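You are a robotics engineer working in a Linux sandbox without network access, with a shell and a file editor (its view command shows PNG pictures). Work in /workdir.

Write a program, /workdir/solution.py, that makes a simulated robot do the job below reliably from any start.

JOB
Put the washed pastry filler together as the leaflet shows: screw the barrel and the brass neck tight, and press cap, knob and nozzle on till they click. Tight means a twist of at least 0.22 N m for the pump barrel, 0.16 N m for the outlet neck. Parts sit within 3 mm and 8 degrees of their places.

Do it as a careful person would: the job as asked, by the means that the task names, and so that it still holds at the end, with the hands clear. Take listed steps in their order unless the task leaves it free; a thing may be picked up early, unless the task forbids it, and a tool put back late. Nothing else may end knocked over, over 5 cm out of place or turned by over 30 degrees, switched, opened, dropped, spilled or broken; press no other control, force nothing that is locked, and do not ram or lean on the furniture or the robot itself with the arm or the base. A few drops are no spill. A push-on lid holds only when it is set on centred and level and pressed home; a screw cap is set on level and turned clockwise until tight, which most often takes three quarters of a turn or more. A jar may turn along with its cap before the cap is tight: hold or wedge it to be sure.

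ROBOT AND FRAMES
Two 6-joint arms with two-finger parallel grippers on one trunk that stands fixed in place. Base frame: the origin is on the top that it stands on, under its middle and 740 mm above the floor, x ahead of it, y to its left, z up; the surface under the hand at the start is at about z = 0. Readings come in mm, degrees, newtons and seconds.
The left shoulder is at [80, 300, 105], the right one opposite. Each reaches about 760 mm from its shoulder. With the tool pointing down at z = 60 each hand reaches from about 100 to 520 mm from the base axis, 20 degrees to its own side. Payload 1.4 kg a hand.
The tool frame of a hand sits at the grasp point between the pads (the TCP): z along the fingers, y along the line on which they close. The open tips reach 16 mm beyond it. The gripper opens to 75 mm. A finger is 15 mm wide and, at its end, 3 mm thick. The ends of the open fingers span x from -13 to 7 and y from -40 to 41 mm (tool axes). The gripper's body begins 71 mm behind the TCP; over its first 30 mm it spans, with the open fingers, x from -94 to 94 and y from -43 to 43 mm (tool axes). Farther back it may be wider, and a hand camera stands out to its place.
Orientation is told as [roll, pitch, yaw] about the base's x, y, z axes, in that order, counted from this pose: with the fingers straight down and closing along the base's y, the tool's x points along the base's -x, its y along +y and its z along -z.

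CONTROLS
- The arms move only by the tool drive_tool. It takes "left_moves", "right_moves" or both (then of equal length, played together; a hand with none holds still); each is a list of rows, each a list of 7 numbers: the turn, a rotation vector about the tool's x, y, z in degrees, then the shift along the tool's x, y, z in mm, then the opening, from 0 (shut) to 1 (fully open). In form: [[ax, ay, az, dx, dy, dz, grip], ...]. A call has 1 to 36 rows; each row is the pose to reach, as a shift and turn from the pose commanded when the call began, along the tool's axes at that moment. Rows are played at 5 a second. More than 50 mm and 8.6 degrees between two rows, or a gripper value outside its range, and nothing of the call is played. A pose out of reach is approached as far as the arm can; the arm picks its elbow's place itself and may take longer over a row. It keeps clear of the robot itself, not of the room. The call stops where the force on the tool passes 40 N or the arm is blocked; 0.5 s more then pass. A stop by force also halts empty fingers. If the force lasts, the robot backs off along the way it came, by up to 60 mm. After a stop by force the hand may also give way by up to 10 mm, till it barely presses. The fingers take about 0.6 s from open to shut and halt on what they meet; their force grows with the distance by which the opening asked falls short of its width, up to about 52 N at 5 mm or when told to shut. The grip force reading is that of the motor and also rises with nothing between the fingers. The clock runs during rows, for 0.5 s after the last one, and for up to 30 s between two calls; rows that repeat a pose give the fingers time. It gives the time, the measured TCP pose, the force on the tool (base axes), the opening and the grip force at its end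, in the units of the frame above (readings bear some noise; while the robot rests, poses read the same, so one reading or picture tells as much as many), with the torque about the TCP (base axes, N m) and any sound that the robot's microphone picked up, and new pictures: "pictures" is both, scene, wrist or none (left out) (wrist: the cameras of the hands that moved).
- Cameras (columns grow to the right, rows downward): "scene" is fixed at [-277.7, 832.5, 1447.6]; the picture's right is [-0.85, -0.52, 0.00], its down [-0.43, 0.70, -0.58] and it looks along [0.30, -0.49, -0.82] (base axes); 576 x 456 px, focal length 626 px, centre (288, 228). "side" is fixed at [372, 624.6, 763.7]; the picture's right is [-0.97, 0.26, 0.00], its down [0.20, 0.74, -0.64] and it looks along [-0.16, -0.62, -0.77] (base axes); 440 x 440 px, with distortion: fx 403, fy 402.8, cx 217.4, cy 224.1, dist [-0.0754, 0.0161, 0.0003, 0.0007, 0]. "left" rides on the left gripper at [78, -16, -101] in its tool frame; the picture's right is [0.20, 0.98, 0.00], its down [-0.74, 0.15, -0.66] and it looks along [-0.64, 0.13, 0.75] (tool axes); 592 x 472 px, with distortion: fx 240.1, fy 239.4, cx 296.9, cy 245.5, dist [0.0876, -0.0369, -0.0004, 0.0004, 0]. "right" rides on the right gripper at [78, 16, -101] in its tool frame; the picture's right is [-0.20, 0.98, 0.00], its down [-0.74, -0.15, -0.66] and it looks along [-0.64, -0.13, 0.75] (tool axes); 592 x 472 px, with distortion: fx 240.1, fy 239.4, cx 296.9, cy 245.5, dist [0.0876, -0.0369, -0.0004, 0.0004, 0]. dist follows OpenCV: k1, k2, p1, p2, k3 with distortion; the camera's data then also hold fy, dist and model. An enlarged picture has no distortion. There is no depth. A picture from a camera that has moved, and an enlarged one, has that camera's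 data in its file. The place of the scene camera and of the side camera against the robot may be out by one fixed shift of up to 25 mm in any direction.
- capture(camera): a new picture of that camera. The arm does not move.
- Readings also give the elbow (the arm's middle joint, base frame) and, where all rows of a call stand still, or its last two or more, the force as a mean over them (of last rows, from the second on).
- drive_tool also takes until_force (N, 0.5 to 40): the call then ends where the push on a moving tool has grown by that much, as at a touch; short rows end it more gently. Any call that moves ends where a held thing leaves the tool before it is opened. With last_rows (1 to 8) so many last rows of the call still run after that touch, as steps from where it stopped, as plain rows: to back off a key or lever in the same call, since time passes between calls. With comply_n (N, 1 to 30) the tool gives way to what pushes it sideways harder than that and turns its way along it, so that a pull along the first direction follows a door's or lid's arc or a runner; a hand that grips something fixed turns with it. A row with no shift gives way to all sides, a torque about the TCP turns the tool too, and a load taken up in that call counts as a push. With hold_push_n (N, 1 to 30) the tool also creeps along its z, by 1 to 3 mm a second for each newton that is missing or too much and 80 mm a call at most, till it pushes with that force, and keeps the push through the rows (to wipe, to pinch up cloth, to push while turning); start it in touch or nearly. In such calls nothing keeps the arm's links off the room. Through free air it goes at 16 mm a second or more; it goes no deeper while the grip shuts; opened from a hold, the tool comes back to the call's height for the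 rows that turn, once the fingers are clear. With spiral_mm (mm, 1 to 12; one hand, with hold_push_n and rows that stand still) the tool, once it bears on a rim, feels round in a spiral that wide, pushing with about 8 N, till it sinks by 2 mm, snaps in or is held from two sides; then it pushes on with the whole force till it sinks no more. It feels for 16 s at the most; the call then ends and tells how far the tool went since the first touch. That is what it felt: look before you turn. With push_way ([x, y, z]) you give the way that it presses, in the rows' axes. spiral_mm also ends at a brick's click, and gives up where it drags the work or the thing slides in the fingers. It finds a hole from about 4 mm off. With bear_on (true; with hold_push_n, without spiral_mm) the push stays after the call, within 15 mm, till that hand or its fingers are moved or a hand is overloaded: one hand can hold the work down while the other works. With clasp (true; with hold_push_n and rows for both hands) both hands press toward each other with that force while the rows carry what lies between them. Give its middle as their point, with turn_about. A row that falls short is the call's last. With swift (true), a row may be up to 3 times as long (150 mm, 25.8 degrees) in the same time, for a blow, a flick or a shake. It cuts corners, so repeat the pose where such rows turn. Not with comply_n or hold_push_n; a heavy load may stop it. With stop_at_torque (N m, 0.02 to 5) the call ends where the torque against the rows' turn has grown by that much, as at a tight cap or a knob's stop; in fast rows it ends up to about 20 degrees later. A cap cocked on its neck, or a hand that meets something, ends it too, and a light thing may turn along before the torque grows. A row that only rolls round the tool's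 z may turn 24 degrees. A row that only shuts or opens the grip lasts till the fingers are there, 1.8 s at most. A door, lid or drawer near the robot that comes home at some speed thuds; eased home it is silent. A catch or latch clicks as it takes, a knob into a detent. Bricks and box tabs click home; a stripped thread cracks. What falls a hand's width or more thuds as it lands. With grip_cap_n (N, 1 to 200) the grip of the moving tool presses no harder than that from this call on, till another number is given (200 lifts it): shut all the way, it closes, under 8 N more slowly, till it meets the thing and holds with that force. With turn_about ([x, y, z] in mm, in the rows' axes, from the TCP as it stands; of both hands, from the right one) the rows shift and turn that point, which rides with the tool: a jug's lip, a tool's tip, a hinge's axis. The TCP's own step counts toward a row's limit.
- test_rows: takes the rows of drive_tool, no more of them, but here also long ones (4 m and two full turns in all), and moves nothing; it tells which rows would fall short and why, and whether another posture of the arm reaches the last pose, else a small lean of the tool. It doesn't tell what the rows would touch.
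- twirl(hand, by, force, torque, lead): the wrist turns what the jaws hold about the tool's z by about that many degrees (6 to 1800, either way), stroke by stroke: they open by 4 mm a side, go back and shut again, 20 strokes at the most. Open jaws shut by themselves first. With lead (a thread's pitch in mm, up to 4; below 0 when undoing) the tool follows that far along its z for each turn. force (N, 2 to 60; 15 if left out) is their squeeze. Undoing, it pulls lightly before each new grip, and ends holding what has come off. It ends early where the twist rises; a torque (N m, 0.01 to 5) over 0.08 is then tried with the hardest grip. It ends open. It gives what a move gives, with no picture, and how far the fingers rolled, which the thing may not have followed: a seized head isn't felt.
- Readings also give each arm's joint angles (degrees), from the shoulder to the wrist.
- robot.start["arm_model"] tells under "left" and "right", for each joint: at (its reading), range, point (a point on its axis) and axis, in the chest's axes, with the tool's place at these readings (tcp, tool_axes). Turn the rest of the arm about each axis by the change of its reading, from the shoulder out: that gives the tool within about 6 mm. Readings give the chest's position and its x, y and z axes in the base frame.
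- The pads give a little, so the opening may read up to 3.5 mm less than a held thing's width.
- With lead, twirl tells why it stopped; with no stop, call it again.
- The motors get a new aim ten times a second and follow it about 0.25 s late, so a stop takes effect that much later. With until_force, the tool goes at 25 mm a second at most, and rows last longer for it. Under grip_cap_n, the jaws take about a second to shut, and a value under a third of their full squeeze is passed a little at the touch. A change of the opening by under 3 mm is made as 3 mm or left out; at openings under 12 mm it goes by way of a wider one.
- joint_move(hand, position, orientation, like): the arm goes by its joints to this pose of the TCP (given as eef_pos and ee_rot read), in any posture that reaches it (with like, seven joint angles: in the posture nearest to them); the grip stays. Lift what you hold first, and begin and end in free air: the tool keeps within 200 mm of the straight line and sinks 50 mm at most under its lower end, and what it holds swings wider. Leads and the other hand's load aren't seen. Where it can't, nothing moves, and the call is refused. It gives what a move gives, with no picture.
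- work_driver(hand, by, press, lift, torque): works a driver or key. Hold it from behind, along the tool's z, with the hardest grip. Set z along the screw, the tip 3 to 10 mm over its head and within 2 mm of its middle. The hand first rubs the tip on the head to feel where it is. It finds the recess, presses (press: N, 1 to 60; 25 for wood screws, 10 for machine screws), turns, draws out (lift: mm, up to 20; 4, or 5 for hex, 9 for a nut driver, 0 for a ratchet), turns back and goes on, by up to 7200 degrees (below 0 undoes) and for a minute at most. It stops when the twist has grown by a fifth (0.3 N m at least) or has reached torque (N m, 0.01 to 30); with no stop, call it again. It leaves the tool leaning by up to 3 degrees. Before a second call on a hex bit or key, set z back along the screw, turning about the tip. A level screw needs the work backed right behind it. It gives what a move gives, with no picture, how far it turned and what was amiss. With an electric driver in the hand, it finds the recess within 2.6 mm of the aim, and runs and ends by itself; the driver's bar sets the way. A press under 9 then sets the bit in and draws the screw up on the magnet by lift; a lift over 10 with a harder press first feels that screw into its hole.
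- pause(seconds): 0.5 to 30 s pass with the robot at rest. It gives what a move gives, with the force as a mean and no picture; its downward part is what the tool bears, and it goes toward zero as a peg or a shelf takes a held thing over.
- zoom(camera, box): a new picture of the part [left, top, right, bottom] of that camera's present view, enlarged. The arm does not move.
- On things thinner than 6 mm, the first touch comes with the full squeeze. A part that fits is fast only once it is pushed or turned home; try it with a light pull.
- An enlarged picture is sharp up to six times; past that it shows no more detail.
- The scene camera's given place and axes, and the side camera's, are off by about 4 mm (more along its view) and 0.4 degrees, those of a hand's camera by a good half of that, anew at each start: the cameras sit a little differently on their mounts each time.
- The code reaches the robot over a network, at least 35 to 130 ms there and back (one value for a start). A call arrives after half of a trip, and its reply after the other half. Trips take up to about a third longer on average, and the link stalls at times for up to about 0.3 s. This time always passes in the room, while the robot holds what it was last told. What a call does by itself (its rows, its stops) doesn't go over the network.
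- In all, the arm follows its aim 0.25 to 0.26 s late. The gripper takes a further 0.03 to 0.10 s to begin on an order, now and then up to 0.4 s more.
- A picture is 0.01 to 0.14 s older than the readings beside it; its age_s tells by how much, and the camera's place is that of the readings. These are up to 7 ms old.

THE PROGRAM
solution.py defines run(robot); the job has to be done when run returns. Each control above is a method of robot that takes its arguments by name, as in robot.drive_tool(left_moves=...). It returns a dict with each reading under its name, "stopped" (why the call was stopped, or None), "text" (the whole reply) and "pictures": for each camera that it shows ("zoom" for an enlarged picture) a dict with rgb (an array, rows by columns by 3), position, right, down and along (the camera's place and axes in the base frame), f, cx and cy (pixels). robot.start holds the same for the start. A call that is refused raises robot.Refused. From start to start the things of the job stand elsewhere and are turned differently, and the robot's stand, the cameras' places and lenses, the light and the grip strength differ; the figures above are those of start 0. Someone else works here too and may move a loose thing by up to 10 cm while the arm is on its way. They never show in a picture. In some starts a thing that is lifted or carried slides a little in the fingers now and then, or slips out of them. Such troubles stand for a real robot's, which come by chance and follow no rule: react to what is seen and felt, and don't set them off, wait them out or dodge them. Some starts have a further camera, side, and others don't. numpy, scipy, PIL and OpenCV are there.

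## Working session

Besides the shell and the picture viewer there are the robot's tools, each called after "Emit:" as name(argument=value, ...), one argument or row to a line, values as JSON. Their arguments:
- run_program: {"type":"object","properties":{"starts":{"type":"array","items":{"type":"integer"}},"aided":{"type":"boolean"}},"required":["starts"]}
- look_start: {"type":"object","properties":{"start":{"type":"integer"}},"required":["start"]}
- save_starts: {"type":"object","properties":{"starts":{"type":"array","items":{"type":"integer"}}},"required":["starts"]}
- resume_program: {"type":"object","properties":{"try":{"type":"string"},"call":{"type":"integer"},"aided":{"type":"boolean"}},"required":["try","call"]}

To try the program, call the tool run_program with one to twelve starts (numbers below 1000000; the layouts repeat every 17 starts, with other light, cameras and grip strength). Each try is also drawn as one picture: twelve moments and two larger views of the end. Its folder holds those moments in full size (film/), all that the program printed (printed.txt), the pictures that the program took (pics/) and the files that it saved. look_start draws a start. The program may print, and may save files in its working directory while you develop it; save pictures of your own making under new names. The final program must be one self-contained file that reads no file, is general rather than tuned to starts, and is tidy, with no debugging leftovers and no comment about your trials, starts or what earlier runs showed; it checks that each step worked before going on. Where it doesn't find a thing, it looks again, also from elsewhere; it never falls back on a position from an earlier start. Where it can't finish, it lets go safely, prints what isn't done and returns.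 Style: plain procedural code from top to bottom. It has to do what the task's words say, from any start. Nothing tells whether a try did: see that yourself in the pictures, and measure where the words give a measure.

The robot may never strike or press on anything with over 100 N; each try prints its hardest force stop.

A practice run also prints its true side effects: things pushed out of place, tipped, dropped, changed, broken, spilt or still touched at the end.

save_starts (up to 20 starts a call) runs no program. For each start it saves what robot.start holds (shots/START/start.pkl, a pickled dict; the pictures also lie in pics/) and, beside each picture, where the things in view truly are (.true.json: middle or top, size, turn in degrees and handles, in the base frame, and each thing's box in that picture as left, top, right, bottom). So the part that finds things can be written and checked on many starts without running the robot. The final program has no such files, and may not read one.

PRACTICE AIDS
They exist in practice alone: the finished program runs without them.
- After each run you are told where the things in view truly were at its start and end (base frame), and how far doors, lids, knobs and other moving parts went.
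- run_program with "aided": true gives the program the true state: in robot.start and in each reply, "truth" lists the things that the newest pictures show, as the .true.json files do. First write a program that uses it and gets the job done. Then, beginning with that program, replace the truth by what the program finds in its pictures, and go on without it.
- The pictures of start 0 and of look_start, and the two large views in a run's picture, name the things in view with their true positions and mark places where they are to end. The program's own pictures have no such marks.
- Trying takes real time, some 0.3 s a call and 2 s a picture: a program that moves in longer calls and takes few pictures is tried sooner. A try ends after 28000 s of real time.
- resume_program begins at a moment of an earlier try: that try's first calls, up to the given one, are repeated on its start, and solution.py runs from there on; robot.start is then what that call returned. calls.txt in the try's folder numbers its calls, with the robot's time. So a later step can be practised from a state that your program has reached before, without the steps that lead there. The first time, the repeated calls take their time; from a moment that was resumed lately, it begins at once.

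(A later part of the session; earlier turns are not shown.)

```bash
cd /workdir; cat src/e_room.py src/f_move.py src/g_survey.py
```

```text
# ---------------------------------------------------------------- keeping clear

def finger_balls():
    out = []
    for z in (14.5, 10, 5, -1, -7, -14, -23, -34, -48):
        r = np.interp(-z, (-16, 12, 50), (3, 7, 23)) / 2
        back = np.interp(-z, (-16, 12, 32, 48), (-5, -30, -55, -98))
        out += [(x, r, z, r) for x in np.linspace(7 - r, back + r, 4 if z > -20 else 5)]
    return np.array(out)


FINGER_BALLS = finger_balls()
PALM_BALLS = np.array([(x, y, -72, 16) for x in (-5, -25, -45, -65, -83) for y in (-32, -11, 11, 32)]
                      + [(-44, 0, -100, 33), (-44, 0, -130, 33), (-82, 0, -92, 19), (0, 0, -112, 16), (25, 0, -112, 18), (50, 0, -112, 22)])
LINK_BALLS = ((1, (0, 0, 90), 45), (1, (0, 0, 180), 45), (2, (0, 0, 0), 50), (2, (70, 0, 55), 40), (2, (160, 0, 60), 35),
              (3, (0, 0, 0), 45), (3, (50, 0, -60), 42), (4, (0, 0, 0), 40))
# The room round both feet that the robot keeps its hands out of, seen from either foot.
FEET = shape([([(0, -64), (78, -64), (78, 80), (0, 80)], (0, y)) for y in (-600, 0, 600)],
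             [np.add(block(46, 117, -64, -14), (0, y, 0)) for y in (-600, 0, 600)])
PARK = {name: np.array([side * 60, -25, 95, 70, 0, 0.0]) for name, side in zip(HANDS, (1, -1))}


def hand_balls(arm, gap):
    """Centres and radii of balls that fill the gripper, in the tool's frame, for one opening or for many."""
    balls = np.r_[FINGER_BALLS, FINGER_BALLS * [1, -1, 1, 1], PALM_BALLS, [[84, arm.mount[1, 3], -106, 25]]]
    sides = np.r_[np.repeat([0.5, -0.5], len(FINGER_BALLS)), np.zeros(len(PALM_BALLS) + 1)]
    return balls + np.multiply.outer(gap, np.outer(sides, [0, 1, 0, 0]))


def link_balls(w, arm, q):
    frames = chain(q + joint_errors(w, arm, q))
    foot = foot_pose(w, arm)
    centres = np.concatenate([carry(foot @ frames[link], [at]) for link, at, _ in LINK_BALLS], -2)
    return foot @ frames[-1], centres, np.array([ball[2] for ball in LINK_BALLS], float)


def room_round(w, centres, radii):
    """For each set of balls, the smallest gap to the table and to the things on it."""
    gaps = centres[..., 2] - radii
    if w.base.T is not None:
        gaps = np.minimum(gaps, WALL - (centres - w.base.T[:3, 3]) @ w.base.T[:3, 1] - radii)
    for thing in w.things.values():
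        if thing.T is not None and not thing.holder:
            T = place_of(w, thing)
            near = np.nonzero(centres[..., 2] - radii < carry(T, thing.body.skin)[:, 2].max() + 40)
            points = carry(inverse(T), centres[near])
            close = ((points > thing.body.low - 40 - radii[near[1], None]) & (points < thing.body.high + 40 + radii[near[1], None])).all(1)
            near = near[0][close], near[1][close]
            gaps[near] = np.minimum(gaps[near], distance_to(thing.body, points[close]) - radii[near[1]])
    return gaps


def room_to_itself(q, balls):
    """For each posture, the gap between the hand and the arms' feet, or between its camera and its upper arm."""
    frames = chain(q)
    centres, radii = carry(frames[-1], balls[..., :3]), np.broadcast_to(balls[..., 3], (len(q), balls.shape[-2]))
    camera = carry(inverse(frames[1]), centres[:, -1:])[:, 0]
    gaps = length(camera - np.clip(camera, 0, 264 * UP)) - radii[:, -1] - 42
    near = length(frames[-1][:, :2, 3] - np.round(frames[-1][:, :2, 3] / 600) * (0, 600)) < 280
    to_feet = distance_to(FEET, centres[near].reshape(-1, 3)).reshape(radii[near].shape) - radii[near]
    gaps[near] = np.minimum(gaps[near], to_feet.min(1))
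    return gaps


def clearance(w, arm, q, gap=None):
    """For each posture, the smallest gap between the arm and everything else, 40 at the most.

    With no opening given, it is for the hand as it is, with what it holds and the other arm where it stands."""
    T, links, link_radii = link_balls(w, arm, q)
    balls = hand_balls(arm, arm.gap if gap is None else gap)
    own = room_to_itself(q, balls)
    if gap is None and arm.load:
        points = carry(arm.load.T, arm.load.body.skin)
        balls = np.r_[balls, np.c_[points, np.zeros(len(points))]]
    centres = np.concatenate([carry(T, balls[..., :3]), links], 1)
    radii = np.r_[balls.reshape(-1, *balls.shape[-2:])[0, :, 3], link_radii]
    gaps = np.minimum(room_round(w, centres, radii).min(1), own)
    if gap is None:
        other = w.arms[HANDS[arm.name == 'left']]
        tool, places, sizes = link_balls(w, other, other.q)
        for centre, size in (*zip(places, sizes + 10), (carry(tool, [-20, 0, -60]), 125)):
            gaps = np.minimum(gaps, (length(centres[:, ::-1][:, ::2] - centre) - radii[::-1][::2]).min(1) - size)
    return np.minimum(gaps, 40)


def route(w, arm, goal, margin):
    """Postures that lead to the goal through free air, or None. The margin shrinks toward ends that have less."""
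    ends = np.array([arm.q, goal])
    tools = link_balls(w, arm, ends)[0]
    lifts = [[0, -8, 0, 0, 0, 0], [0, -18, 0, 0, 0, 0], [0, -8, -14, 14, 0, 0], [0, -32, 8, 0, 0, 0], [0, -20, -20, 20, 0, 0]]
    strays = np.random.default_rng(0).normal([0, -12, 0, 0, 0, 0], [20, 14, 18, 25, 25, 25], (30, 6))
    nodes = np.r_[np.clip(ends[:, None] + np.r_[lifts, strays], LOW + 3, HIGH - 3).reshape(-1, 6),
                  [[q[0], -15, 85, 70, 0, q[5]] for q in ends],
                  *[joints_for(w, arm, shift(0, 0, up) @ tools @ shift(0, 0, -back)) for up, back in ((40, 0), (100, 0), (20, 50))]]
    limit = np.minimum(clearance(w, arm, ends) - 1.5, margin)

    def free(qs):
        away = length(link_balls(w, arm, qs)[0][:, None, :3, 3] - tools[:, :3, 3])
        return clearance(w, arm, qs) > np.minimum((limit + 0.2 * away).min(1), margin)

    nodes = nodes[joint_room(nodes) > 0]
    nodes = np.r_[ends, nodes[free(nodes)]]
    costs, passed = length((nodes[:, None] - nodes) * [1.5, 1.5, 1, 0.7, 0.5, 0.3]) + 3, set()
    for _ in range(250):
        onward, path = dijkstra(costs, indices=1, return_predecessors=True)[1], [0]
        while path[-1] > 1 or len(path) == 1:
            path.append(onward[path[-1]])
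        if path[-1] < 0:
            break
        for a, b in zip(path, path[1:]):
            if (a, b) not in passed and not free(np.array(waypoints(nodes[a], [nodes[b]], 12, 5))).all():
                costs[[a, b]] += 2
                costs[:, [a, b]] += 2
                costs[a, b] = costs[b, a] = np.inf
                break
            passed.add((a, b))
        else:
            return list(nodes[path[1:]])
    return None


def views_of(w, arm, target, distance, slant=12, floor=0, avoid=()):
    """Postures from which the camera sees the target well, best first; avoid lists directions that were tried."""
    bearing, lean, roll, far, aim = np.random.default_rng(0).uniform([0, 0, 0, -0.25, 14], [360, 70, 360, 0.7, 32], (14000, 5)).T
    cameras = shift(*target) @ turn(2, bearing) @ turn(1, lean) @ shift(0, 0, distance * np.exp(far)) @ turn(0, 180) @ turn(2, roll) @ turn(0, -aim)
    tools = cameras @ inverse(arm.mount)
    q = joints_for(w, arm, tools)
    cost = np.abs(lean - slant) + 70 * np.abs(far) + 0.5 * np.abs(aim - 25) + 0.12 * length(q - arm.q) + 0.15 * np.abs(q[:, 4])
    for way in avoid:
        cost += 1.5 * np.maximum(35 - angle_between(cameras[:, :3, 3] - target, way), 0)
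    best = np.nonzero(joint_room(q) > 3)[0]
    balls = hand_balls(arm, 75)
    best = best[(carry(tools[best], balls[:, :3])[..., 2] - balls[:, 3]).min(1, initial=999) > floor]
    for thing in w.things.values():
        if thing.T is not None and not thing.holder and length(middle_of(w, thing) - target) > 15:
            back = inverse(place_of(w, thing))
            cost[best] += 60 * hidden_by(thing.body, carry(back, cameras[best, :3, 3]), carry(back, target + 3 * UP))
    for batch in np.array_split(best[np.argsort(cost[best])][:600], 10):
        yield from q[batch[clearance(w, arm, q[batch]) > 22]] if len(batch) else ()


# ---------------------------------------------------------------- moving

class Slipped(Exception):
    """The held part has left the fingers."""


def holds(arm, width):
    return max(width - 6, 0.4 * width) < arm.gap < width + 3


def waypoints(start, goals, step=40, swing=8):
    """The joint angles of the rows that lead through the goals."""
    out = []
    for goal in goals:
        n = 1
        while True:
            qs = start + (goal - start) * np.linspace(0, 1, n + 1)[:, None]
            T = chain(qs)[-1]
            moves = inverse(T[:-1]) @ T[1:]
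            angles = np.degrees(np.arccos(np.clip((np.trace(moves, axis1=1, axis2=2) - 2) / 2, -1, 1)))
            excess = max(length(moves[:, :3, 3]).max() / step, angles.max() / swing)
            if excess <= 1:
                break
            n = int(n * excess) + 1
        out += list(qs[1:])
        start = goal
    return out


def drive(w, arm, goals, grip=None, rest=1, step=40, **options):
    """Leads the joints through the goals. Their aim runs a little ahead, to make up for friction. Returns the last reply."""
    arm.grip = arm.grip if grip is None else float(np.clip(grip / 75, 0, 1))
    before, aims, passed = arm.aim - arm.lead, [arm.aim], [arm.q, *goals[:-1]]
    for goal in goals:
        arm.lead = np.clip(arm.lead + 0.3 * (goal - before), np.minimum(arm.lead, -0.55 * LAG), np.maximum(arm.lead, 0.55 * LAG))
        aims.append(goal + arm.lead)
        before = goal
    path = waypoints(arm.aim, aims[1:], step) + aims[-1:] * rest
    for i in range(0, len(path), 36):
        rows = [[*np.roll(unscrew(inverse(chain(arm.aim)[-1]) @ T), 3).tolist(), arm.grip] for T in chain(np.array(path[i:i + 36]))[-1]]
        reply = read(w, w.robot.drive_tool(**{arm.name + '_moves': rows}, **options))
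        arm.aim = arm.q + arm.lead if reply['stopped'] else path[i:i + 36][-1]
        if reply['stopped']:
            break
    for move in np.diff([*passed, arm.q], axis=0):
        arm.way = np.clip(arm.way + move / 0.14, -1, 1)
    if arm.load and not arm.gap > 0.4 * arm.width:
        put(w, arm.load, at_rest(w, arm.load.body, np.eye(4), middle_of(w, arm.load)), [0] * 6)
        arm.load = None
        raise Slipped
    return reply


def in_reach(postures):
    """The postures up to the first one that the arm can't take."""
    return list(takewhile(lambda q: joint_room(q) > -1.5, postures))


def settle(arm, gain=0.65):
    """In free air, learns how far the joints trail their aim."""
    lag = arm.aim - arm.q
    excess = lag - np.clip(lag, -1.3 * LAG, 1.3 * LAG)
    arm.aim, arm.lead = arm.aim - excess, arm.lead + gain * (lag - excess - arm.lead)


def aim_pose(w, arm):
    """Where the tool would be if nothing held it up."""
    return tool_pose(w, arm, arm.aim - arm.lead)


def slide(w, arm, T, step=10, **options):
    """Moves the tool in a straight line to T, as far as the arm reaches."""
    here = aim_pose(w, arm)
    move = unscrew(inverse(here) @ T)
    count = int(max(length(move[:3]) / step, length(move[3:]) / 5)) + 1
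    q = joints_for(w, arm, np.array([here @ screw(move * (i + 1) / count) for i in range(count)]))
    return drive(w, arm, in_reach(q), **options)


def miss(w, arm, T):
    """How far the tool is from T, along the world's axes."""
    return tool_pose(w, arm)[:3, 3] - T[:3, 3]


def reach(w, arm, T, within=0.9, tries=4, **options):
    """Slides the tool to T and makes good what it falls short, unless it touches something. Says whether it got there."""
    force = arm.force
    for _ in range(tries):
        if slide(w, arm, T, **options)['stopped'] or length(miss(w, arm, T)) > 10:
            return False
        settle(arm)
        log('   reach', miss(w, arm, T))  #DEV
        if length(miss(w, arm, T) * [1, 1, 0.6]) < within or arm.force[2] > force[2] + 12:
            break
    return length(miss(w, arm, T)) < 2 + within


def travel(w, arm, goal):
    """Takes the arm to a posture through free air, gently if it carries something. Says whether it got there."""
    way = route(w, arm, goal, 20) or route(w, arm, goal, 6) if joint_room(goal) > -1.5 else None
    if way is None:
        log('no route', arm.q, goal)  #DEV
        return False
    stopped = drive(w, arm, way, step=14 if arm.load else 40)['stopped']
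    settle(arm, 1)
    return not stopped and length(arm.q - goal) < 8


def take_turn(w, arm):
    """Parks the other arm, so that this one has the table to itself."""
    other = w.arms[HANDS[arm.name == 'left']]
    if length(other.q - PARK[other.name]) > 10 and not travel(w, other, PARK[other.name]):
        drive(w, other, [other.q - [0, 20, 0, 0, 0, 0], PARK[other.name]])


def go_and_see(w, arm, target, distance, **wishes):
    """Takes the arm's camera to a view of the target. Says whether it got there."""
    return any(travel(w, arm, q) for q in islice(views_of(w, arm, target, distance, **wishes), 6))


def zoom_box(w, arm, target, half):
    """The box of the camera's view that shows so many mm round the target."""
    at = carry(inverse(camera_pose(w, arm)), target)
    size = np.clip(half * arm.lens.focal[1] / at[2] * 2 / arm.lens.size[1], 0.2, 0.99) * arm.lens.size
    corner = np.clip(project(arm.lens, at)[0] - size / 2, 0, arm.lens.size - size)
    return np.r_[corner, corner + size]


# ---------------------------------------------------------------- looking round

def nearest_arm(w, point):
    return min(w.arms.values(), key=lambda arm: length(arm.foot[:2, 3] - point[:2]))


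def look(w, arm, target, half):
    """An enlarged picture of the target, by which the arm takes its bearings on the base, the boards and the fitted parts."""
    pic = picture(w, arm, zoom_box(w, arm, target, half))
    base, doubt = follow(w, pic, w.base), w.P.copy()
    if base.in_view and not base.good:
        shake(w, arm, 0.6)
        base = follow(w, pic, w.base, least=0.42)
        log('  base?', base.match)  #DEV
        w.P = w.P if base.good else doubt
    w.base_missed = 0 if base.good else w.base_missed + (base.in_view and base.match < 0.17)
    pic.marks = base.good + sum(follow(w, pic, t).good for t in placed(w) if t.name in BOARDS or t.fitted)
    return pic


def flat(T):
    return shift(T[0, 3], T[1, 3], 0) @ turn(2, np.degrees(np.arctan2(T[1, 0], T[0, 0])))


def first_glance(w):
    """Rough poses of the base and of both boards, from pictures taken high over the table."""
    pics = []
    for arm, side in zip(w.arms.values(), (1, -1)):
        drive(w, arm, [arm.q - [0, 15, 0, 0, 0, 0]])
        for swing, gap in ((-45, 24), (-10, 50), (25, 75)):
            drive(w, arm, [np.array([side * swing, -22, 102, 85, 0, 0.0])], grip=gap)
            pics.append(picture(w, arm))
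            follow_fingers(w, picture(w, arm, [198, 140, 395, 297]))
        drive(w, arm, [PARK[arm.name]])
    boards = []
    for score, T in guesses(w, w.things['pump board'], pics, [(350, 0)], 700):
        if score > 0.3 and all(length(T[:3, 3] - other[:3, 3]) > 220 for other in boards):
            boards.append(T)
    centre = np.mean([T[:2, 3] for T in boards[:2]], 0) if len(boards) > 1 else (350, 0)
    return [T for _, T in guesses(w, w.base, pics, [centre], 160 if len(boards) > 1 else 600)[:1]], [T[:3, 3] for T in boards[:2]]


def overlook(w, arm, near, tried=()):
    """A picture of a place from high above it, or None."""
    take_turn(w, arm)
    if go_and_see(w, arm, near, 320, floor=150, avoid=tried):
        return picture(w, arm, zoom_box(w, arm, near, 190))
    return None


def suppose(w, thing, pic, near):
    """How well the base or a board fits the picture near a point, and its pose there. Nothing is learnt from it."""
    kept = thing.T, w.P.copy()
    found = find(w, thing, [pic], [near], 140, 0.2) if pic else 0, thing.T
    thing.T, w.P = kept
    return found


def pin_down(w, arm, thing, near, moved=np.inf):
    """Finds the base or a board near a point, and sets the arm's bearings by it. Says whether it was found.

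    If it was known, it is placed anew only where it has moved by so many mm or degrees."""
    tried = []
    for _ in range(3):
        pic = overlook(w, arm, near, tried)
        score, T = suppose(w, thing, pic, near)
        log('pin', arm.name, thing.name, score)  #DEV
        if score > 0.35:
            if thing.T is None or length(unscrew(inverse(thing.T) @ flat(T))) > moved:
                put(w, thing, flat(T), [30, 30, 0.1, 0.05, 0.05, 8])
            if follow(w, pic, thing, least=0.3, start=inverse(pic.pose) @ T).good:
                return True
        tried += [pic.pose[:3, 3] - near] if pic else []
    return False


def place_leaflet(w, base, spread):
    """Believes the leaflet to stand behind the base."""
    put(w, w.things['leaflet'], flat(base) @ turn(2, 180 * (base[:2, 1] @ base[:2, 3] < 0)) @ shift(0, 255, 0), spread)


def find_fixtures(w):
    """Finds the base, the boards and the leaflet. Says whether the base was found."""
    bases, places = first_glance(w)
    if not bases:
        return False
    near, boards, scores = bases[0][:3, 3], [w.things[name] for name in BOARDS], np.zeros((2, 2))
    place_leaflet(w, bases[0], [0] * 6)
    for arm in sorted(w.arms.values(), key=lambda arm: length(arm.foot[:3, 3] - near)):
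        if not pin_down(w, arm, w.base, near + 30 * UP):
            return False
        place_leaflet(w, w.base.T, [30, 12, 0.1, 0.05, 0.05, 2])
    # The boards look much alike, so they are told apart by the pairing that fits best.
    for i, place in enumerate(places):
        pic = overlook(w, nearest_arm(w, place - near), place)
        scores[i] = [max(suppose(w, board, pic, place)[0], 0.35) for board in boards]
    log('boards', scores)  #DEV
    for board, place in zip(boards if np.trace(scores) > np.trace(scores[::-1]) else boards[::-1], places):
        pin_down(w, nearest_arm(w, place - near), board, place)
    return True


def find_base_again(w):
    """Looks for the base round where it stood, after pictures that should have shown it there did not."""
    along, near, w.base_missed = w.base.T[:3, 0], middle_of(w, w.base), 0
    pin_down(w, nearest_arm(w, near), w.base, near, 12)
    w.base.T = w.base.T @ turn(2, 180 * (along @ w.base.T[:3, 0] < 0))
    log('base again', w.base.T[:3, 3], w.base.T[:3, 0], TRUE.get('base'))  #DEV


def sweep(w, spots, times, most):
    """Pictures that show each of the spots so many times, taken by the nearer arm."""
    pics = []
    spots = spots[room_round(w, spots[:, None] + 8 * UP, np.zeros(1))[:, 0] > 0]
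    need = np.full(len(spots), float(times))
    near = np.exp(-(length(spots[:, None] - spots) / 130) ** 2)
    mine = {name: np.array([nearest_arm(w, spot).name == name for spot in spots]) for name in HANDS}
    for arm in w.arms.values():
        for _ in range(most):
            wish = near @ (need * mine[arm.name]) ** 2
            if wish.max() < 2.5:
                break
            take_turn(w, arm)
            target = spots[wish.argmax()]
            if go_and_see(w, arm, target, 320, floor=150, avoid=[pic.pose[:3, 3] - target for pic in pics[-2:]]):
                pic = look(w, arm, target, 190)
                local = carry(inverse(pic.pose), spots)
                need -= project(pic.lens, local)[1] & ~in_front(blockers_of(w, pic, None), local) & (length(local) < 550)
                pic.from_base = inverse(w.base.T) @ pic.pose
                pics.append(pic)
            need = np.maximum(need - 0.4 * near[wish.argmax()], 0)
    for pic in pics:
        pic.pose = w.base.T @ pic.from_base
    return pics


def table_spots(w, along=700, ahead=WALL - 25, behind=425):
    """Spots within reach on the table: so far to either side of the base, toward the wall and toward the robot."""
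    spots = np.stack(np.meshgrid(np.arange(-along, along + 1, 50), np.arange(-behind, ahead + 1, 50), 20), -1)
    spots = carry(w.base.T, spots.reshape(-1, 3))
    return spots[[length(spot - nearest_arm(w, spot).foot[:3, 3]) < 750 for spot in spots]]


def survey(w):
    """Finds the loose parts round the base and the boards."""
    pics = [pic for pic in sweep(w, table_spots(w, 450, 200, 200), 3, 8) if pic.marks]
    dump(w, pics)  #DEV
    leaflet, guess = w.things['leaflet'], w.things['leaflet'].T
    if not best_of(w, leaflet, [guess @ shift(x, 0, 0) for x in (0, -45, 45, -90, 90)], pics, [18, 12, 0.1, 0.05, 0.05, 2], 0.3):
        put(w, leaflet, guess, [0] * 6)
    for name in NAMES[len(FIXTURES):]:
        score = find(w, w.things[name], pics, table_spots(w, 450, 200, 250), 50, 0.3)
        log(name, score, true_error(w, w.things[name]))  #DEV
```

```bash
cd /workdir; cat src/h_plan.py src/i_handle.py
```

```text
# ---------------------------------------------------------------- choosing grips

def leaflet_step(name, on, x, entry, release, home, lean, squeeze, finish):
    return Bag(name=name, on=on, x=x, entry=entry, release=release, home=home, lean=lean, squeeze=squeeze, finish=finish)


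# The part, what takes it and where along the base; the heights of its lower end as it meets that, is let go
# and is home; how far the hand may lean, how hard it squeezes, and what makes the part fast.
STEPS = [leaflet_step(*row) for row in (
    ('ball', 'base', IN, 53, 53, 19, 35, 15, 'set'),
    ('ball 2', 'base', OUT, 53, 53, 19, 35, 15, 'set'),
    ('cage', 'base', IN, 50, 32, 21, 60, 200, 'set'),
    ('gasket', 'base', PUMP, 50, 51, 34, 25, 5, 'sweep'),
    ('barrel', 'base', PUMP, 50, 45, 38.5, 60, 200, 'screw'),
    ('neck', 'base', OUT, 50, 45, 39.5, 60, 200, 'screw'),
    ('piston', 'barrel', PUMP, 113.5, 40, 39, 60, 200, 'set'),
    ('cap', 'piston', PUMP, 144, 104, 104, 50, 200, 'press'),
    ('knob', 'piston', PUMP, 153.5, 141.5, 141.5, 60, 200, 'press'),
    ('nozzle', 'neck', OUT, 84.5, 73, 72.5, 60, 200, 'press'),
    ('collar', 'nozzle', OUT, 127.5, 74.5, 72.5, 50, 20, 'set'),
    ('hopper', 'base', IN, 50, 40, 39, 45, 200, 'set'),
    ('cover', 'hopper', IN, 127, 121.5, 121, 50, 200, 'set'))]
HOVER = 20

# Where the fingers may pinch each kind: heights along its axis, the width there, the stretch that has
# this width, how far the pinch lies off the axis, and whether the part can be fitted in that grip.
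PINCHES = {
    'ball': [([8], 16, (8, 8), 0, True)],
    'cage': [([38, 32, 26], 13, (20, 46), 0, True), ([9], 24, (0, 16), 0, False)],
    'gasket': [([2.6, 3.3, 4], 39, (0, 5), 0, True)],
    'barrel': [([62, 50], 40, (0, 75), 0, True), ([35, 15], 40, (0, 75), 0, False)],
    'neck': [([23], 32, (11, 33), 0, True), ([40], 16, (33, 45), 0, False), ([4], 24, (0, 11), 0, False)],
    'piston': [([92, 86], 10, (14, 113), 0, True), ([65, 35], 10, (14, 113), 0, False), ([7], 29, (0, 14), 0, False)],
    'cap': [([8], 49, (0, 16), 0, True)],
    'knob': [([13], 32, (6, 20), 0, True)],
    'nozzle': [([12, 16], 23, (0, 20), 0, True)],
    'collar': [([7], 54, (0, 13), 0, True)],
    'hopper': [([77], 3.3, (44, 88), side * 36.2, True) for side in (1, -1)],
    'cover': [([21], 18, (10, 29), 0, True)],
}
LEANS = np.array([0, 10, 20, 30, 37, 44, 51, 58, 66, 90, 114, 122, 129, 136, 143, 150, 165])
SPINS, FINE_SPINS = np.arange(0, 360, 15), np.arange(0, 360, 3)
SPARES = (17, 7)
SLANTS = (0, -12, 12)
LYING = {'cage': 98, 'piston': 95, 'nozzle': 101}


def grips_of(arm, thing):
    """All grips on a thing, as poses of the tool in its frame, apart from the spin about its axis."""
    out = []
    for heights, width, (low, high), aside, final in PINCHES[thing.kind]:
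        blade = thing.kind == 'cage' and final
        aheads = {14: 0} if thing.kind == 'gasket' else {3: 0, 7: 0, 11: 0, 13.5: 0, 15.5: 0} if blade else {3: 0, 7: 0, 11: 0, 13.5: 30}
        for height, lean, ahead in product(heights, np.r_[-LEANS[:0:-1], LEANS, 180], aheads):
            G = shift(0, aside, height) @ turn(1, lean + 180) @ shift(1, 0, -ahead)
            x, _, z = carry(inverse(G), np.outer(np.arange(low, high + 0.5), UP)).T
            touch = ((z < 16) & (z > -12) & (x < 7) & (x > np.interp(z, (-12, 16), (-29, -4.4)))).sum()
            balls = hand_balls(arm, width + 3 + 2 * bool(aside))
            if (distance_to(thing.body, carry(G, balls[:, :3])) > balls[:, 3] - 0.5).all():
                cost = 60 / (touch + 4) + 0.25 * ahead + 0.03 * abs(height - thing.body.middle[2]) + aheads[ahead]
                out.append((G, width, lean, cost, final))
    for lean, ahead in product((-90, 90), (5, 9, 12)) if thing.kind in ('cage', 'neck', 'knob', 'nozzle') else ():
        out.append((pose(at=thing.body.middle) @ turn(1, lean + 180) @ turn(2, 90) @ shift(1, 0, -ahead), thing.body.high[2], lean, 12 + ahead, False))
    return Bag(**dict(zip(('G', 'width', 'lean', 'cost', 'final'), map(np.array, zip(*out)))))


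def grip_costs(w, arm, T, G, opening, lift, spins=SPINS, slack=0):
    """The cost of each grip at each spin on a thing at T; endless where the arm can't take it and go straight up by the lift.

    Slack eases the margins, for a grip that came out a little off the planned one."""
    tools = (T @ turn(2, spins)) @ G[:, None]
    costs = np.full(tools.shape[:2], np.inf)
    corners = [(x, y, z) for x, z in ((7, 16), (-98, -50), (98, -95)) for y in (-3, 3)]
    g, s = np.nonzero(carry(tools, corners)[..., 2].min(-1) > -slack)
    q = joints_for(w, arm, tools[g, s])
    ok = joint_room(q) > 2 - slack
    g, s, q = g[ok], s[ok], q[ok]
    room = np.minimum(joint_room(q), joint_room(joints_for(w, arm, shift(0, 0, np.broadcast_to(lift, len(G))[g]) @ tools[g, s])) + 1 + slack)
    ok = np.nonzero(room > 2 - slack)[0]
    for part in np.array_split(ok, len(ok) // 500 + 1) if len(ok) else ():
        gaps = clearance(w, arm, q[part], opening[g[part]])
        cost = np.interp(gaps, (-2, 0.8, 2, 5, 20), (130, 12, 5, 2, 0.4)) + 25 / np.maximum(room[part], 0.5) + 0.03 * np.abs(q[part, 4]) + 0.01 * np.abs(q[part, 5])
        cost += 0.06 * np.maximum(length(tools[g[part], s[part], :2, 3] - arm.foot[:2, 3]) - 420, 0)
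        costs[g[part], s[part]] = np.where(gaps > 0.8 - slack, cost, np.inf)
    return costs


def pick_costs(w, arm, thing, grips, spins):
    """The costs of taking a thing where it lies, by how far the fingers open, grip and spin, and those spins."""
    spins = spins + np.degrees(np.arctan2(thing.T[2, 1], thing.T[2, 0]))
    costs = np.array([grip_costs(w, arm, thing.T, grips.G, grips.width + spare, 45, spins, 1.5) + 30 / spare for spare in SPARES])
    if thing.kind == 'cage':
        costs += 6 * np.abs(np.sin(np.radians(spins)))
    return costs + grips.cost[:, None] + 25 * np.abs((thing.T @ turn(2, spins))[:, 2, 1]), spins


def rest_costs(w, arm, rest, G, width, slack=0):
    """The costs of setting a thing down, by how far it leans as it is let go, grip and spin."""
    return np.array([grip_costs(w, arm, shift(0, 0, abs(slant) / 6) @ rest.T, G @ turn(1, slant), width + 14, 45, rest.spins, slack) + abs(slant)
                     for slant in SLANTS])


def seat_pose(w, step, height):
    """The pose of a step's part with its lower end at this height over the table, in line with what takes it."""
    at = carry(w.base.T, [step.x, 0, height])
    if step.on != 'base':
        T = place_of(w, w.things[step.on])
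        at = T[:3, 3] + T[:3, 2] * min(height - T[2, 3], w.things[step.on].body.high[2])
    return pose(w.base.T[:3, :3], [at[0], at[1], height])


def approach(step):
    """The heights at which a part stops over its seat to be lined up. The hopper passes over the cage's stem first."""
    return step.entry + np.array((17 + HOVER, 17 + 4, 4) if step.name == 'hopper' else (HOVER, 4))


def seat_costs(w, arm, thing, step, G, width, spins=SPINS, slack=0):
    """The cost of fitting the part with each grip at each spin."""
    lean = angle_between(-G[:, :3, 2], UP)
    costs = np.full((len(G), len(spins)), np.inf)
    ok = lean < step.lean + 3 * slack
    lift = np.maximum(approach(step)[0] - step.release, thing.body.high[2] + 18 - G[ok, 2, 3])
    costs[ok] = grip_costs(w, arm, seat_pose(w, step, step.release), G[ok], width[ok] + 10, lift, spins, slack)
    return costs + 0.12 * lean[:, None]


def free_spots(w, thing, count):
    """Places on the bare table with room round them, among the things that are known to stand on it."""
    known = np.concatenate([carry(t.T, t.body.skin)[:, :2] for t in map(w.things.get, FIXTURES) if t.T is not None])
    hull = ConvexHull(known).equations
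    spots = grid_round((350, 0), 10, 20, 30).reshape(-1, 3)
    spots = spots[((spots[:, :2] @ hull[:, :2].T + hull[:, 2]).max(1) < -20) & (spots[:, 0] > 110)]
    room = np.full(len(spots), 90.0)
    for other in w.things.values():
        if other.T is not None and other is not thing and not other.holder:
            room = np.minimum(room, distance_to(other.body, carry(inverse(place_of(w, other)), spots)))
    wish, out = room - 0.04 * length(spots - w.base.T[:3, 3]), []
    for _ in range(count):
        if room[wish.argmax()] > thing.body.size + 12:
            out.append(spots[wish.argmax()])
        wish -= 60 * np.exp(-(length(spots - spots[wish.argmax()]) / 80) ** 2)
    return out


def plan_grip(w, thing, step):
    """The best arm and grip to take a thing with, and where it may be set down for a better grip."""
    arms = list(w.arms.values())
    grips = grips_of(arms[0], thing)
    again = np.zeros((2, len(grips.lean)))
    for name, lean in thing.tried:
        again[HANDS.index(name)] += np.abs(grips.lean - lean) < 10
    for spins in (SPINS, FINE_SPINS):
        picks = [pick_costs(w, arm, thing, grips, spins) for arm in arms]
        first = np.array([costs.min((0, 2)) for costs, _ in picks]) + 5 * again ** 2
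        if first.min() < 35:
            break
    kept, thing.T = thing.T, None
    last = np.array([seat_costs(w, arm, thing, step, grips.G, grips.width).min(1) for arm in arms]) + np.where(grips.final, 0, np.inf)
    onward, rests = last, []
    for turns, enough in (([np.eye(4)], 45), (turn(2, np.arange(0, 360, 45)) @ turn(1, LYING.get(thing.kind, 90)), 55)):
        if (first + onward).min() > enough and np.isfinite(first).any():
            for spot, rot in product(free_spots(w, thing, 8 if len(turns) == 1 else 5), turns):
                rests.append(Bag(T=at_rest(w, thing.body, rot, spot), spins=SPINS if len(turns) == 1 else np.array([0, 180])))
                rests[-1].costs = np.array([rest_costs(w, arm, rests[-1], grips.G, grips.width).min(2) for arm in arms])
            for _ in range(3):
                for rest in rests:
                    rest.value = (rest.costs[:, 0] + grips.cost + onward).min() + 20 + 5 * len(thing.tried)
                onward = np.min([last] + [rest.costs.min(1) + rest.value for rest in rests], 0)
    thing.T = kept
    a, g = np.unravel_index((first + onward).argmin(), first.shape)
    log('plan', thing.name, arms[a].name, 'lean', grips.lean[g], 'G', grips.G[g][:3, 3], 'first', first[a, g], 'last', last[a, g], 'onward', onward[a, g], len(rests))  #DEV
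    if not np.isfinite(first[a, g] + onward[a, g]):
        return None
    costs, spins = picks[a]
    spare, spin = np.unravel_index(costs[:, g].argmin(), costs[:, g].shape)
    thing.tried.append((arms[a].name, grips.lean[g]))
    for rest in rests:
        rest.spins = rest.spins - spins[spin]
    return Bag(arm=arms[a], G=turn(2, spins[spin]) @ grips.G[g], width=grips.width[g], opening=grips.width[g] + SPARES[spare],
               direct=last[a, g] <= onward[a, g], rests=rests)


# ---------------------------------------------------------------- taking and setting down

def seen(w, pic, thing, least=0.27):
    found = follow(w, pic, thing, least=least)
    log('  see', thing.name, (found.match, found.share, found.surprise, found.step), pic.marks, true_error(w, thing))  #DEV
    snap(w, pic, thing.name)  #DEV
    return found.good


def close_looks(w, point, distance, half, slants):
    """Pictures of a place from several sides."""
    arm, pics = nearest_arm(w, point), []
    take_turn(w, arm)
    for slant in slants:
        if go_and_see(w, arm, point, distance, slant=slant, avoid=[pic.pose[:3, 3] - point for pic in pics]):
            pics.append(look(w, arm, point, half))
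    return pics


def look_alikes(thing):
    """The pose of a thing, and those that are easily taken for it."""
    if thing.kind == 'cage':
        return [thing.T @ turn(2, spin) for spin in (0, 45, 90, 135)]
    return [thing.T] + [upside_down(thing.body, thing.T)] * (thing.kind in ('knob', 'cap', 'collar', 'neck'))


def examine(w, thing, likely=()):
    """Finds out from close by exactly how a loose thing lies, with some likely poses in mind. Says whether it is there."""
    point, known = middle_of(w, thing), [thing.T, *likely]
    pics = close_looks(w, point, 170 + thing.body.size, 70 + thing.body.size, (15, 45))
    if pics and find(w, thing, pics, [point], 30):
        known += look_alikes(thing)
    score = best_of(w, thing, known, pics, [3, 3, 3, 7, 7, 15], 0.35)
    if score and thing.kind == 'barrel': log('ribs', ribs(w, pics, thing))  #DEV
    if score and thing.kind == 'barrel' and ribs(w, pics, thing) < 0:
        put(w, thing, upside_down(thing.body, thing.T), [1.2, 1.2, 1.2, 3, 3, 6])
    log('inspect', thing.name, point, score, true_error(w, thing))  #DEV
    for i, pic in enumerate(pics): snap(w, pic, thing.name + '_i%d' % i)  #DEV
    if score:
        lowest = min(carry(thing.T, thing.body.skin), key=lambda corner: corner[2])
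        thing.T = shift(0, 0, np.clip(ground_at(w, lowest) - lowest[2], 0, 4) * (thing.kind != 'ball')) @ thing.T
    return bool(score)


def inspect(w, thing):
    """Finds out how a loose thing lies; searches in wider and wider rings if it is gone. Says whether it was found."""
    point = middle_of(w, w.base if thing.T is None else thing)
    if thing.T is not None and examine(w, thing):
        return True
    spots = table_spots(w)
    away = length((spots - point)[:, :2])
    for near, far in ((0, 170), (140, 400), (370, 2000), (0, 400)):
        ring, thing.not_at = spots[(away >= near) & (away < far)], []
        pics = sweep(w, ring, 3, 8) if len(ring) else []
        log('search', thing.name, near, far, len(pics), TRUE.get(thing.name))  #DEV
        dump(w, pics, 'search%d' % DEV.n)  #DEV
        while pics and len(thing.not_at) < 3 and find(w, thing, pics, ring, 40, 0.3):
            place = middle_of(w, thing)
            if examine(w, thing):
                thing.not_at = []
                return True
            thing.not_at.append(place)
    return False


def set_fingers(w, arm, gap, squeeze=200):
    return drive(w, arm, [], grip=gap, rest=3, grip_cap_n=squeeze)


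def come_down(w, arm, thing, G):
    """Brings the open fingers down round a thing by sight. Says whether they got there; a grip that was blocked counts twice as tried."""
    clear = travel(w, arm, joints_for(w, arm, shift(0, 0, 45) @ thing.T @ G))
    for heights in ((45, 20), (5, 0)) if clear else ():
        pic = look(w, arm, middle_of(w, thing), thing.body.size + 30)
        there = seen(w, pic, thing)
        if not there:
            shake(w, arm, 0.6)
            there = seen(w, pic, thing, 0.38)
        clear = not there or all(reach(w, arm, shift(0, 0, height) @ thing.T @ G, 1.1 + height / 30, until_force=22) for height in heights)
        if not (there and clear):
            slide(w, arm, shift(0, 0, 45) @ thing.T @ G)
            break
    thing.tried += thing.tried[-1:] * (not clear)
    return clear and there


def straighten(w, arm, step):
    """Sets a held part upright that has caught askew in its seat, so that it doesn't bind as it is lifted."""
    T = place_of(w, arm.load)
    if off_seat(w, arm.load, step) < 15 and T[2, 2] > 0.8 and T[2, 3] > step.home:
        upright = screw([0, 0, 0, *np.degrees(np.cross(T[:3, 2], UP))]) @ T
        log('  straighten', T[:3, 3], T[:3, 2])  #DEV
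        reach(w, arm, pose(upright[:3, :3], seat_pose(w, step, T[2, 3] + 5)[:3, 3]) @ inverse(arm.load.T), 1.5, 2)


def pick(w, thing, plan, step):
    """Takes a thing and lifts it. Says whether it is in the hand."""
    arm = plan.arm
    take_turn(w, arm)
    set_fingers(w, arm, plan.opening)
    if not come_down(w, arm, thing, plan.G):
        return False
    off = unscrew(inverse(thing.T @ plan.G) @ tool_pose(w, arm))
    log('  close', thing.name, off)  #DEV
    set_fingers(w, arm, 0, step.squeeze)
    if thing.kind == 'cage' and plan.width < 20:
        # The flat stem turns between the fingers until they hold its faces or its edges.
        plan.width, spin = (4, 0) if arm.gap < 7 else (13, 90)
        plan.G = turn(2, spin - np.degrees(np.arctan2(-plan.G[0, 1], plan.G[1, 1]))) @ plan.G
    log('  gap', arm.gap, plan.width)  #DEV
    if holds(arm, plan.width):
        put(w, thing, inverse(plan.G @ screw(off * [1, 0, 1, 0, 1, 0])), [2, 0.5, 2, 2, 5, 2], holder=arm)
        arm.load, arm.width, arm.pinch = thing, plan.width, plan.G[2, 3]
        straighten(w, arm, step)
    else:
        set_fingers(w, arm, plan.opening)
    slide(w, arm, shift(0, 0, 45) @ tool_pose(w, arm))
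    shake(w, arm)
    if arm.load:
        look_in_hand(w, arm, middle_of(w, thing))
    return bool(arm.load)


def shake(w, arm, degrees=0.25):
    """Allows for the arm's bending under a load that has changed."""
    w.P[arm.slots[LOCAL], arm.slots[LOCAL]] += degrees ** 2


def loosen(w, arm, degrees):
    """Forgets the play of the joints, and takes it to be at least so wide."""
    slots = arm.slots[PLAY]
    w.x[slots] = w.P[slots] = w.P[:, slots] = 0
    w.P[slots, slots] = np.maximum(SPREAD[PLAY], degrees) ** 2


def slid_pose(w, pic, thing):
    """Where a held part sits if the picture clearly shows it slid down or swung round between the pads; else None."""
    tool, blockers, marks = tool_pose(w, thing.holder), blockers_of(w, pic, thing), []
    for fall, swing in ((0, 0), (6, 0), (12, 0), (18, 0), (25, 0), (4, -15), (4, 15), (8, -35), (8, 35)):
        T = pose(at=8 * UP - fall * tool[2, :3] * [1, 0, 1]) @ turn(1, swing) @ shift(0, 0, -8) @ thing.T
        doubt = spread_about(inverse(T) @ shift(0, 0, 8), [2.5, 0.7, 2.5, 1.5, 5, 1.5])
        found = fit(pic, thing.body, thing.colour, inverse(pic.pose) @ tool @ T, doubt, blockers)
        marks.append((found.match * min(found.share / 0.6, 1), T @ screw(found.step)))
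        if marks[0][0] > 0.66:
            return None
    log('  slid?', np.array([mark for mark, _ in marks]))  #DEV
    mark, T = max(marks, key=lambda pair: pair[0])
    return T if mark > max(marks[0][0] + 0.06, 0.3) else None


def look_in_hand(w, arm, target):
    """Looks how the part sits in the fingers, and where the hand is."""
    thing = arm.load
    pic = look(w, arm, target, thing.body.size + 40)
    T = None if thing.kind == 'ball' else slid_pose(w, pic, thing)
    if T is not None:
        log('SLID', unscrew(T @ inverse(thing.T)))  #DEV
        put(w, thing, T, [1.5, 0.5, 1.5, 1.5, 3, 1.5], holder=arm)
    for spread in ([0.5, 0.1, 0.5, 0.3, 1.5, 0.3], [4, 1, 4, 3, 15, 3]):
        unsettle(w, thing, spread)
        if seen(w, pic, thing):
            break


def let_go(w, arm, spare, lift):
    """Opens the fingers and draws the hand up."""
    put(w, arm.load, place_of(w, arm.load), [1.5, 1.5, 2, 4, 4, 4])
    arm.load = None
    set_fingers(w, arm, arm.width + spare)
    if arm.gap < arm.width + spare / 2:
        # The fingertips are wedged in something, which they would lift along.
        log('WEDGED', arm.gap)  #DEV
        set_fingers(w, arm, arm.gap - 3, 5)
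        slide(w, arm, shift(0, 0, 7) @ tool_pose(w, arm))
        set_fingers(w, arm, arm.width + spare)
    shake(w, arm)
    slide(w, arm, shift(0, 0, lift) @ tool_pose(w, arm))


def set_down(w, arm, rests):
    """Stands or lays the held part where it can be taken again with a better grip."""
    thing, G = arm.load, inverse(arm.load.T)
    costs = [rest_costs(w, arm, rest, G[None], np.array([arm.width]), 2.5)[:, 0] + rest.value for rest in rests]
    for i in np.argsort([cost.min() for cost in costs])[:4]:
        slant, spin = np.unravel_index(costs[i].argmin(), costs[i].shape)
        T = shift(0, 0, abs(SLANTS[slant]) / 6) @ rests[i].T @ turn(2, rests[i].spins[spin])
        log('  set down', T[:3, 3], SLANTS[slant], costs[i].min())  #DEV
        if np.isfinite(costs[i].min()) and travel(w, arm, joints_for(w, arm, shift(0, 0, 45) @ T @ G @ turn(1, SLANTS[slant]))):
            look_in_hand(w, arm, middle_of(w, thing))
            lower(w, arm, T @ inverse(thing.T) @ turn(1, SLANTS[slant]))
            thing.T = T
            return True
    return False


def lower(w, arm, goal):
    """Takes the tool straight over or under the goal, until the held part rests on the ground, and lets go."""
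    points = carry(goal @ arm.load.T, arm.load.body.skin)
    tips = carry(goal, [(x, y * arm.gap / 2, 16) for x in (-4.4, 7) for y in (-1, 1)])
    depth = min(points[:, 2].min(), tips[:, 2].min() - 1) - ground_at(w, points.mean(0))
    reach(w, arm, shift(0, 0, 8 - depth) @ goal, until_force=22)
    slide(w, arm, shift(0, 0, -1 - depth) @ goal, step=3, until_force=15)
    let_go(w, arm, 14, 45)


def put_back(w, arm, T):
    """Sets the held part on a free spot, upright or tilted as it lay at T."""
    thing = arm.load
    turns = [np.eye(4), *(turn(2, np.arange(0, 360, 45)) @ pose(T[:3, :3]))]
    rests = [Bag(T=at_rest(w, thing.body, rot, spot), spins=SPINS, value=0) for spot, rot in product(free_spots(w, thing, 6), turns)]
    if not set_down(w, arm, rests):
        goal = T @ inverse(thing.T)
        lower(w, arm, goal if travel(w, arm, joints_for(w, arm, shift(0, 0, 45) @ goal)) else tool_pose(w, arm))
```

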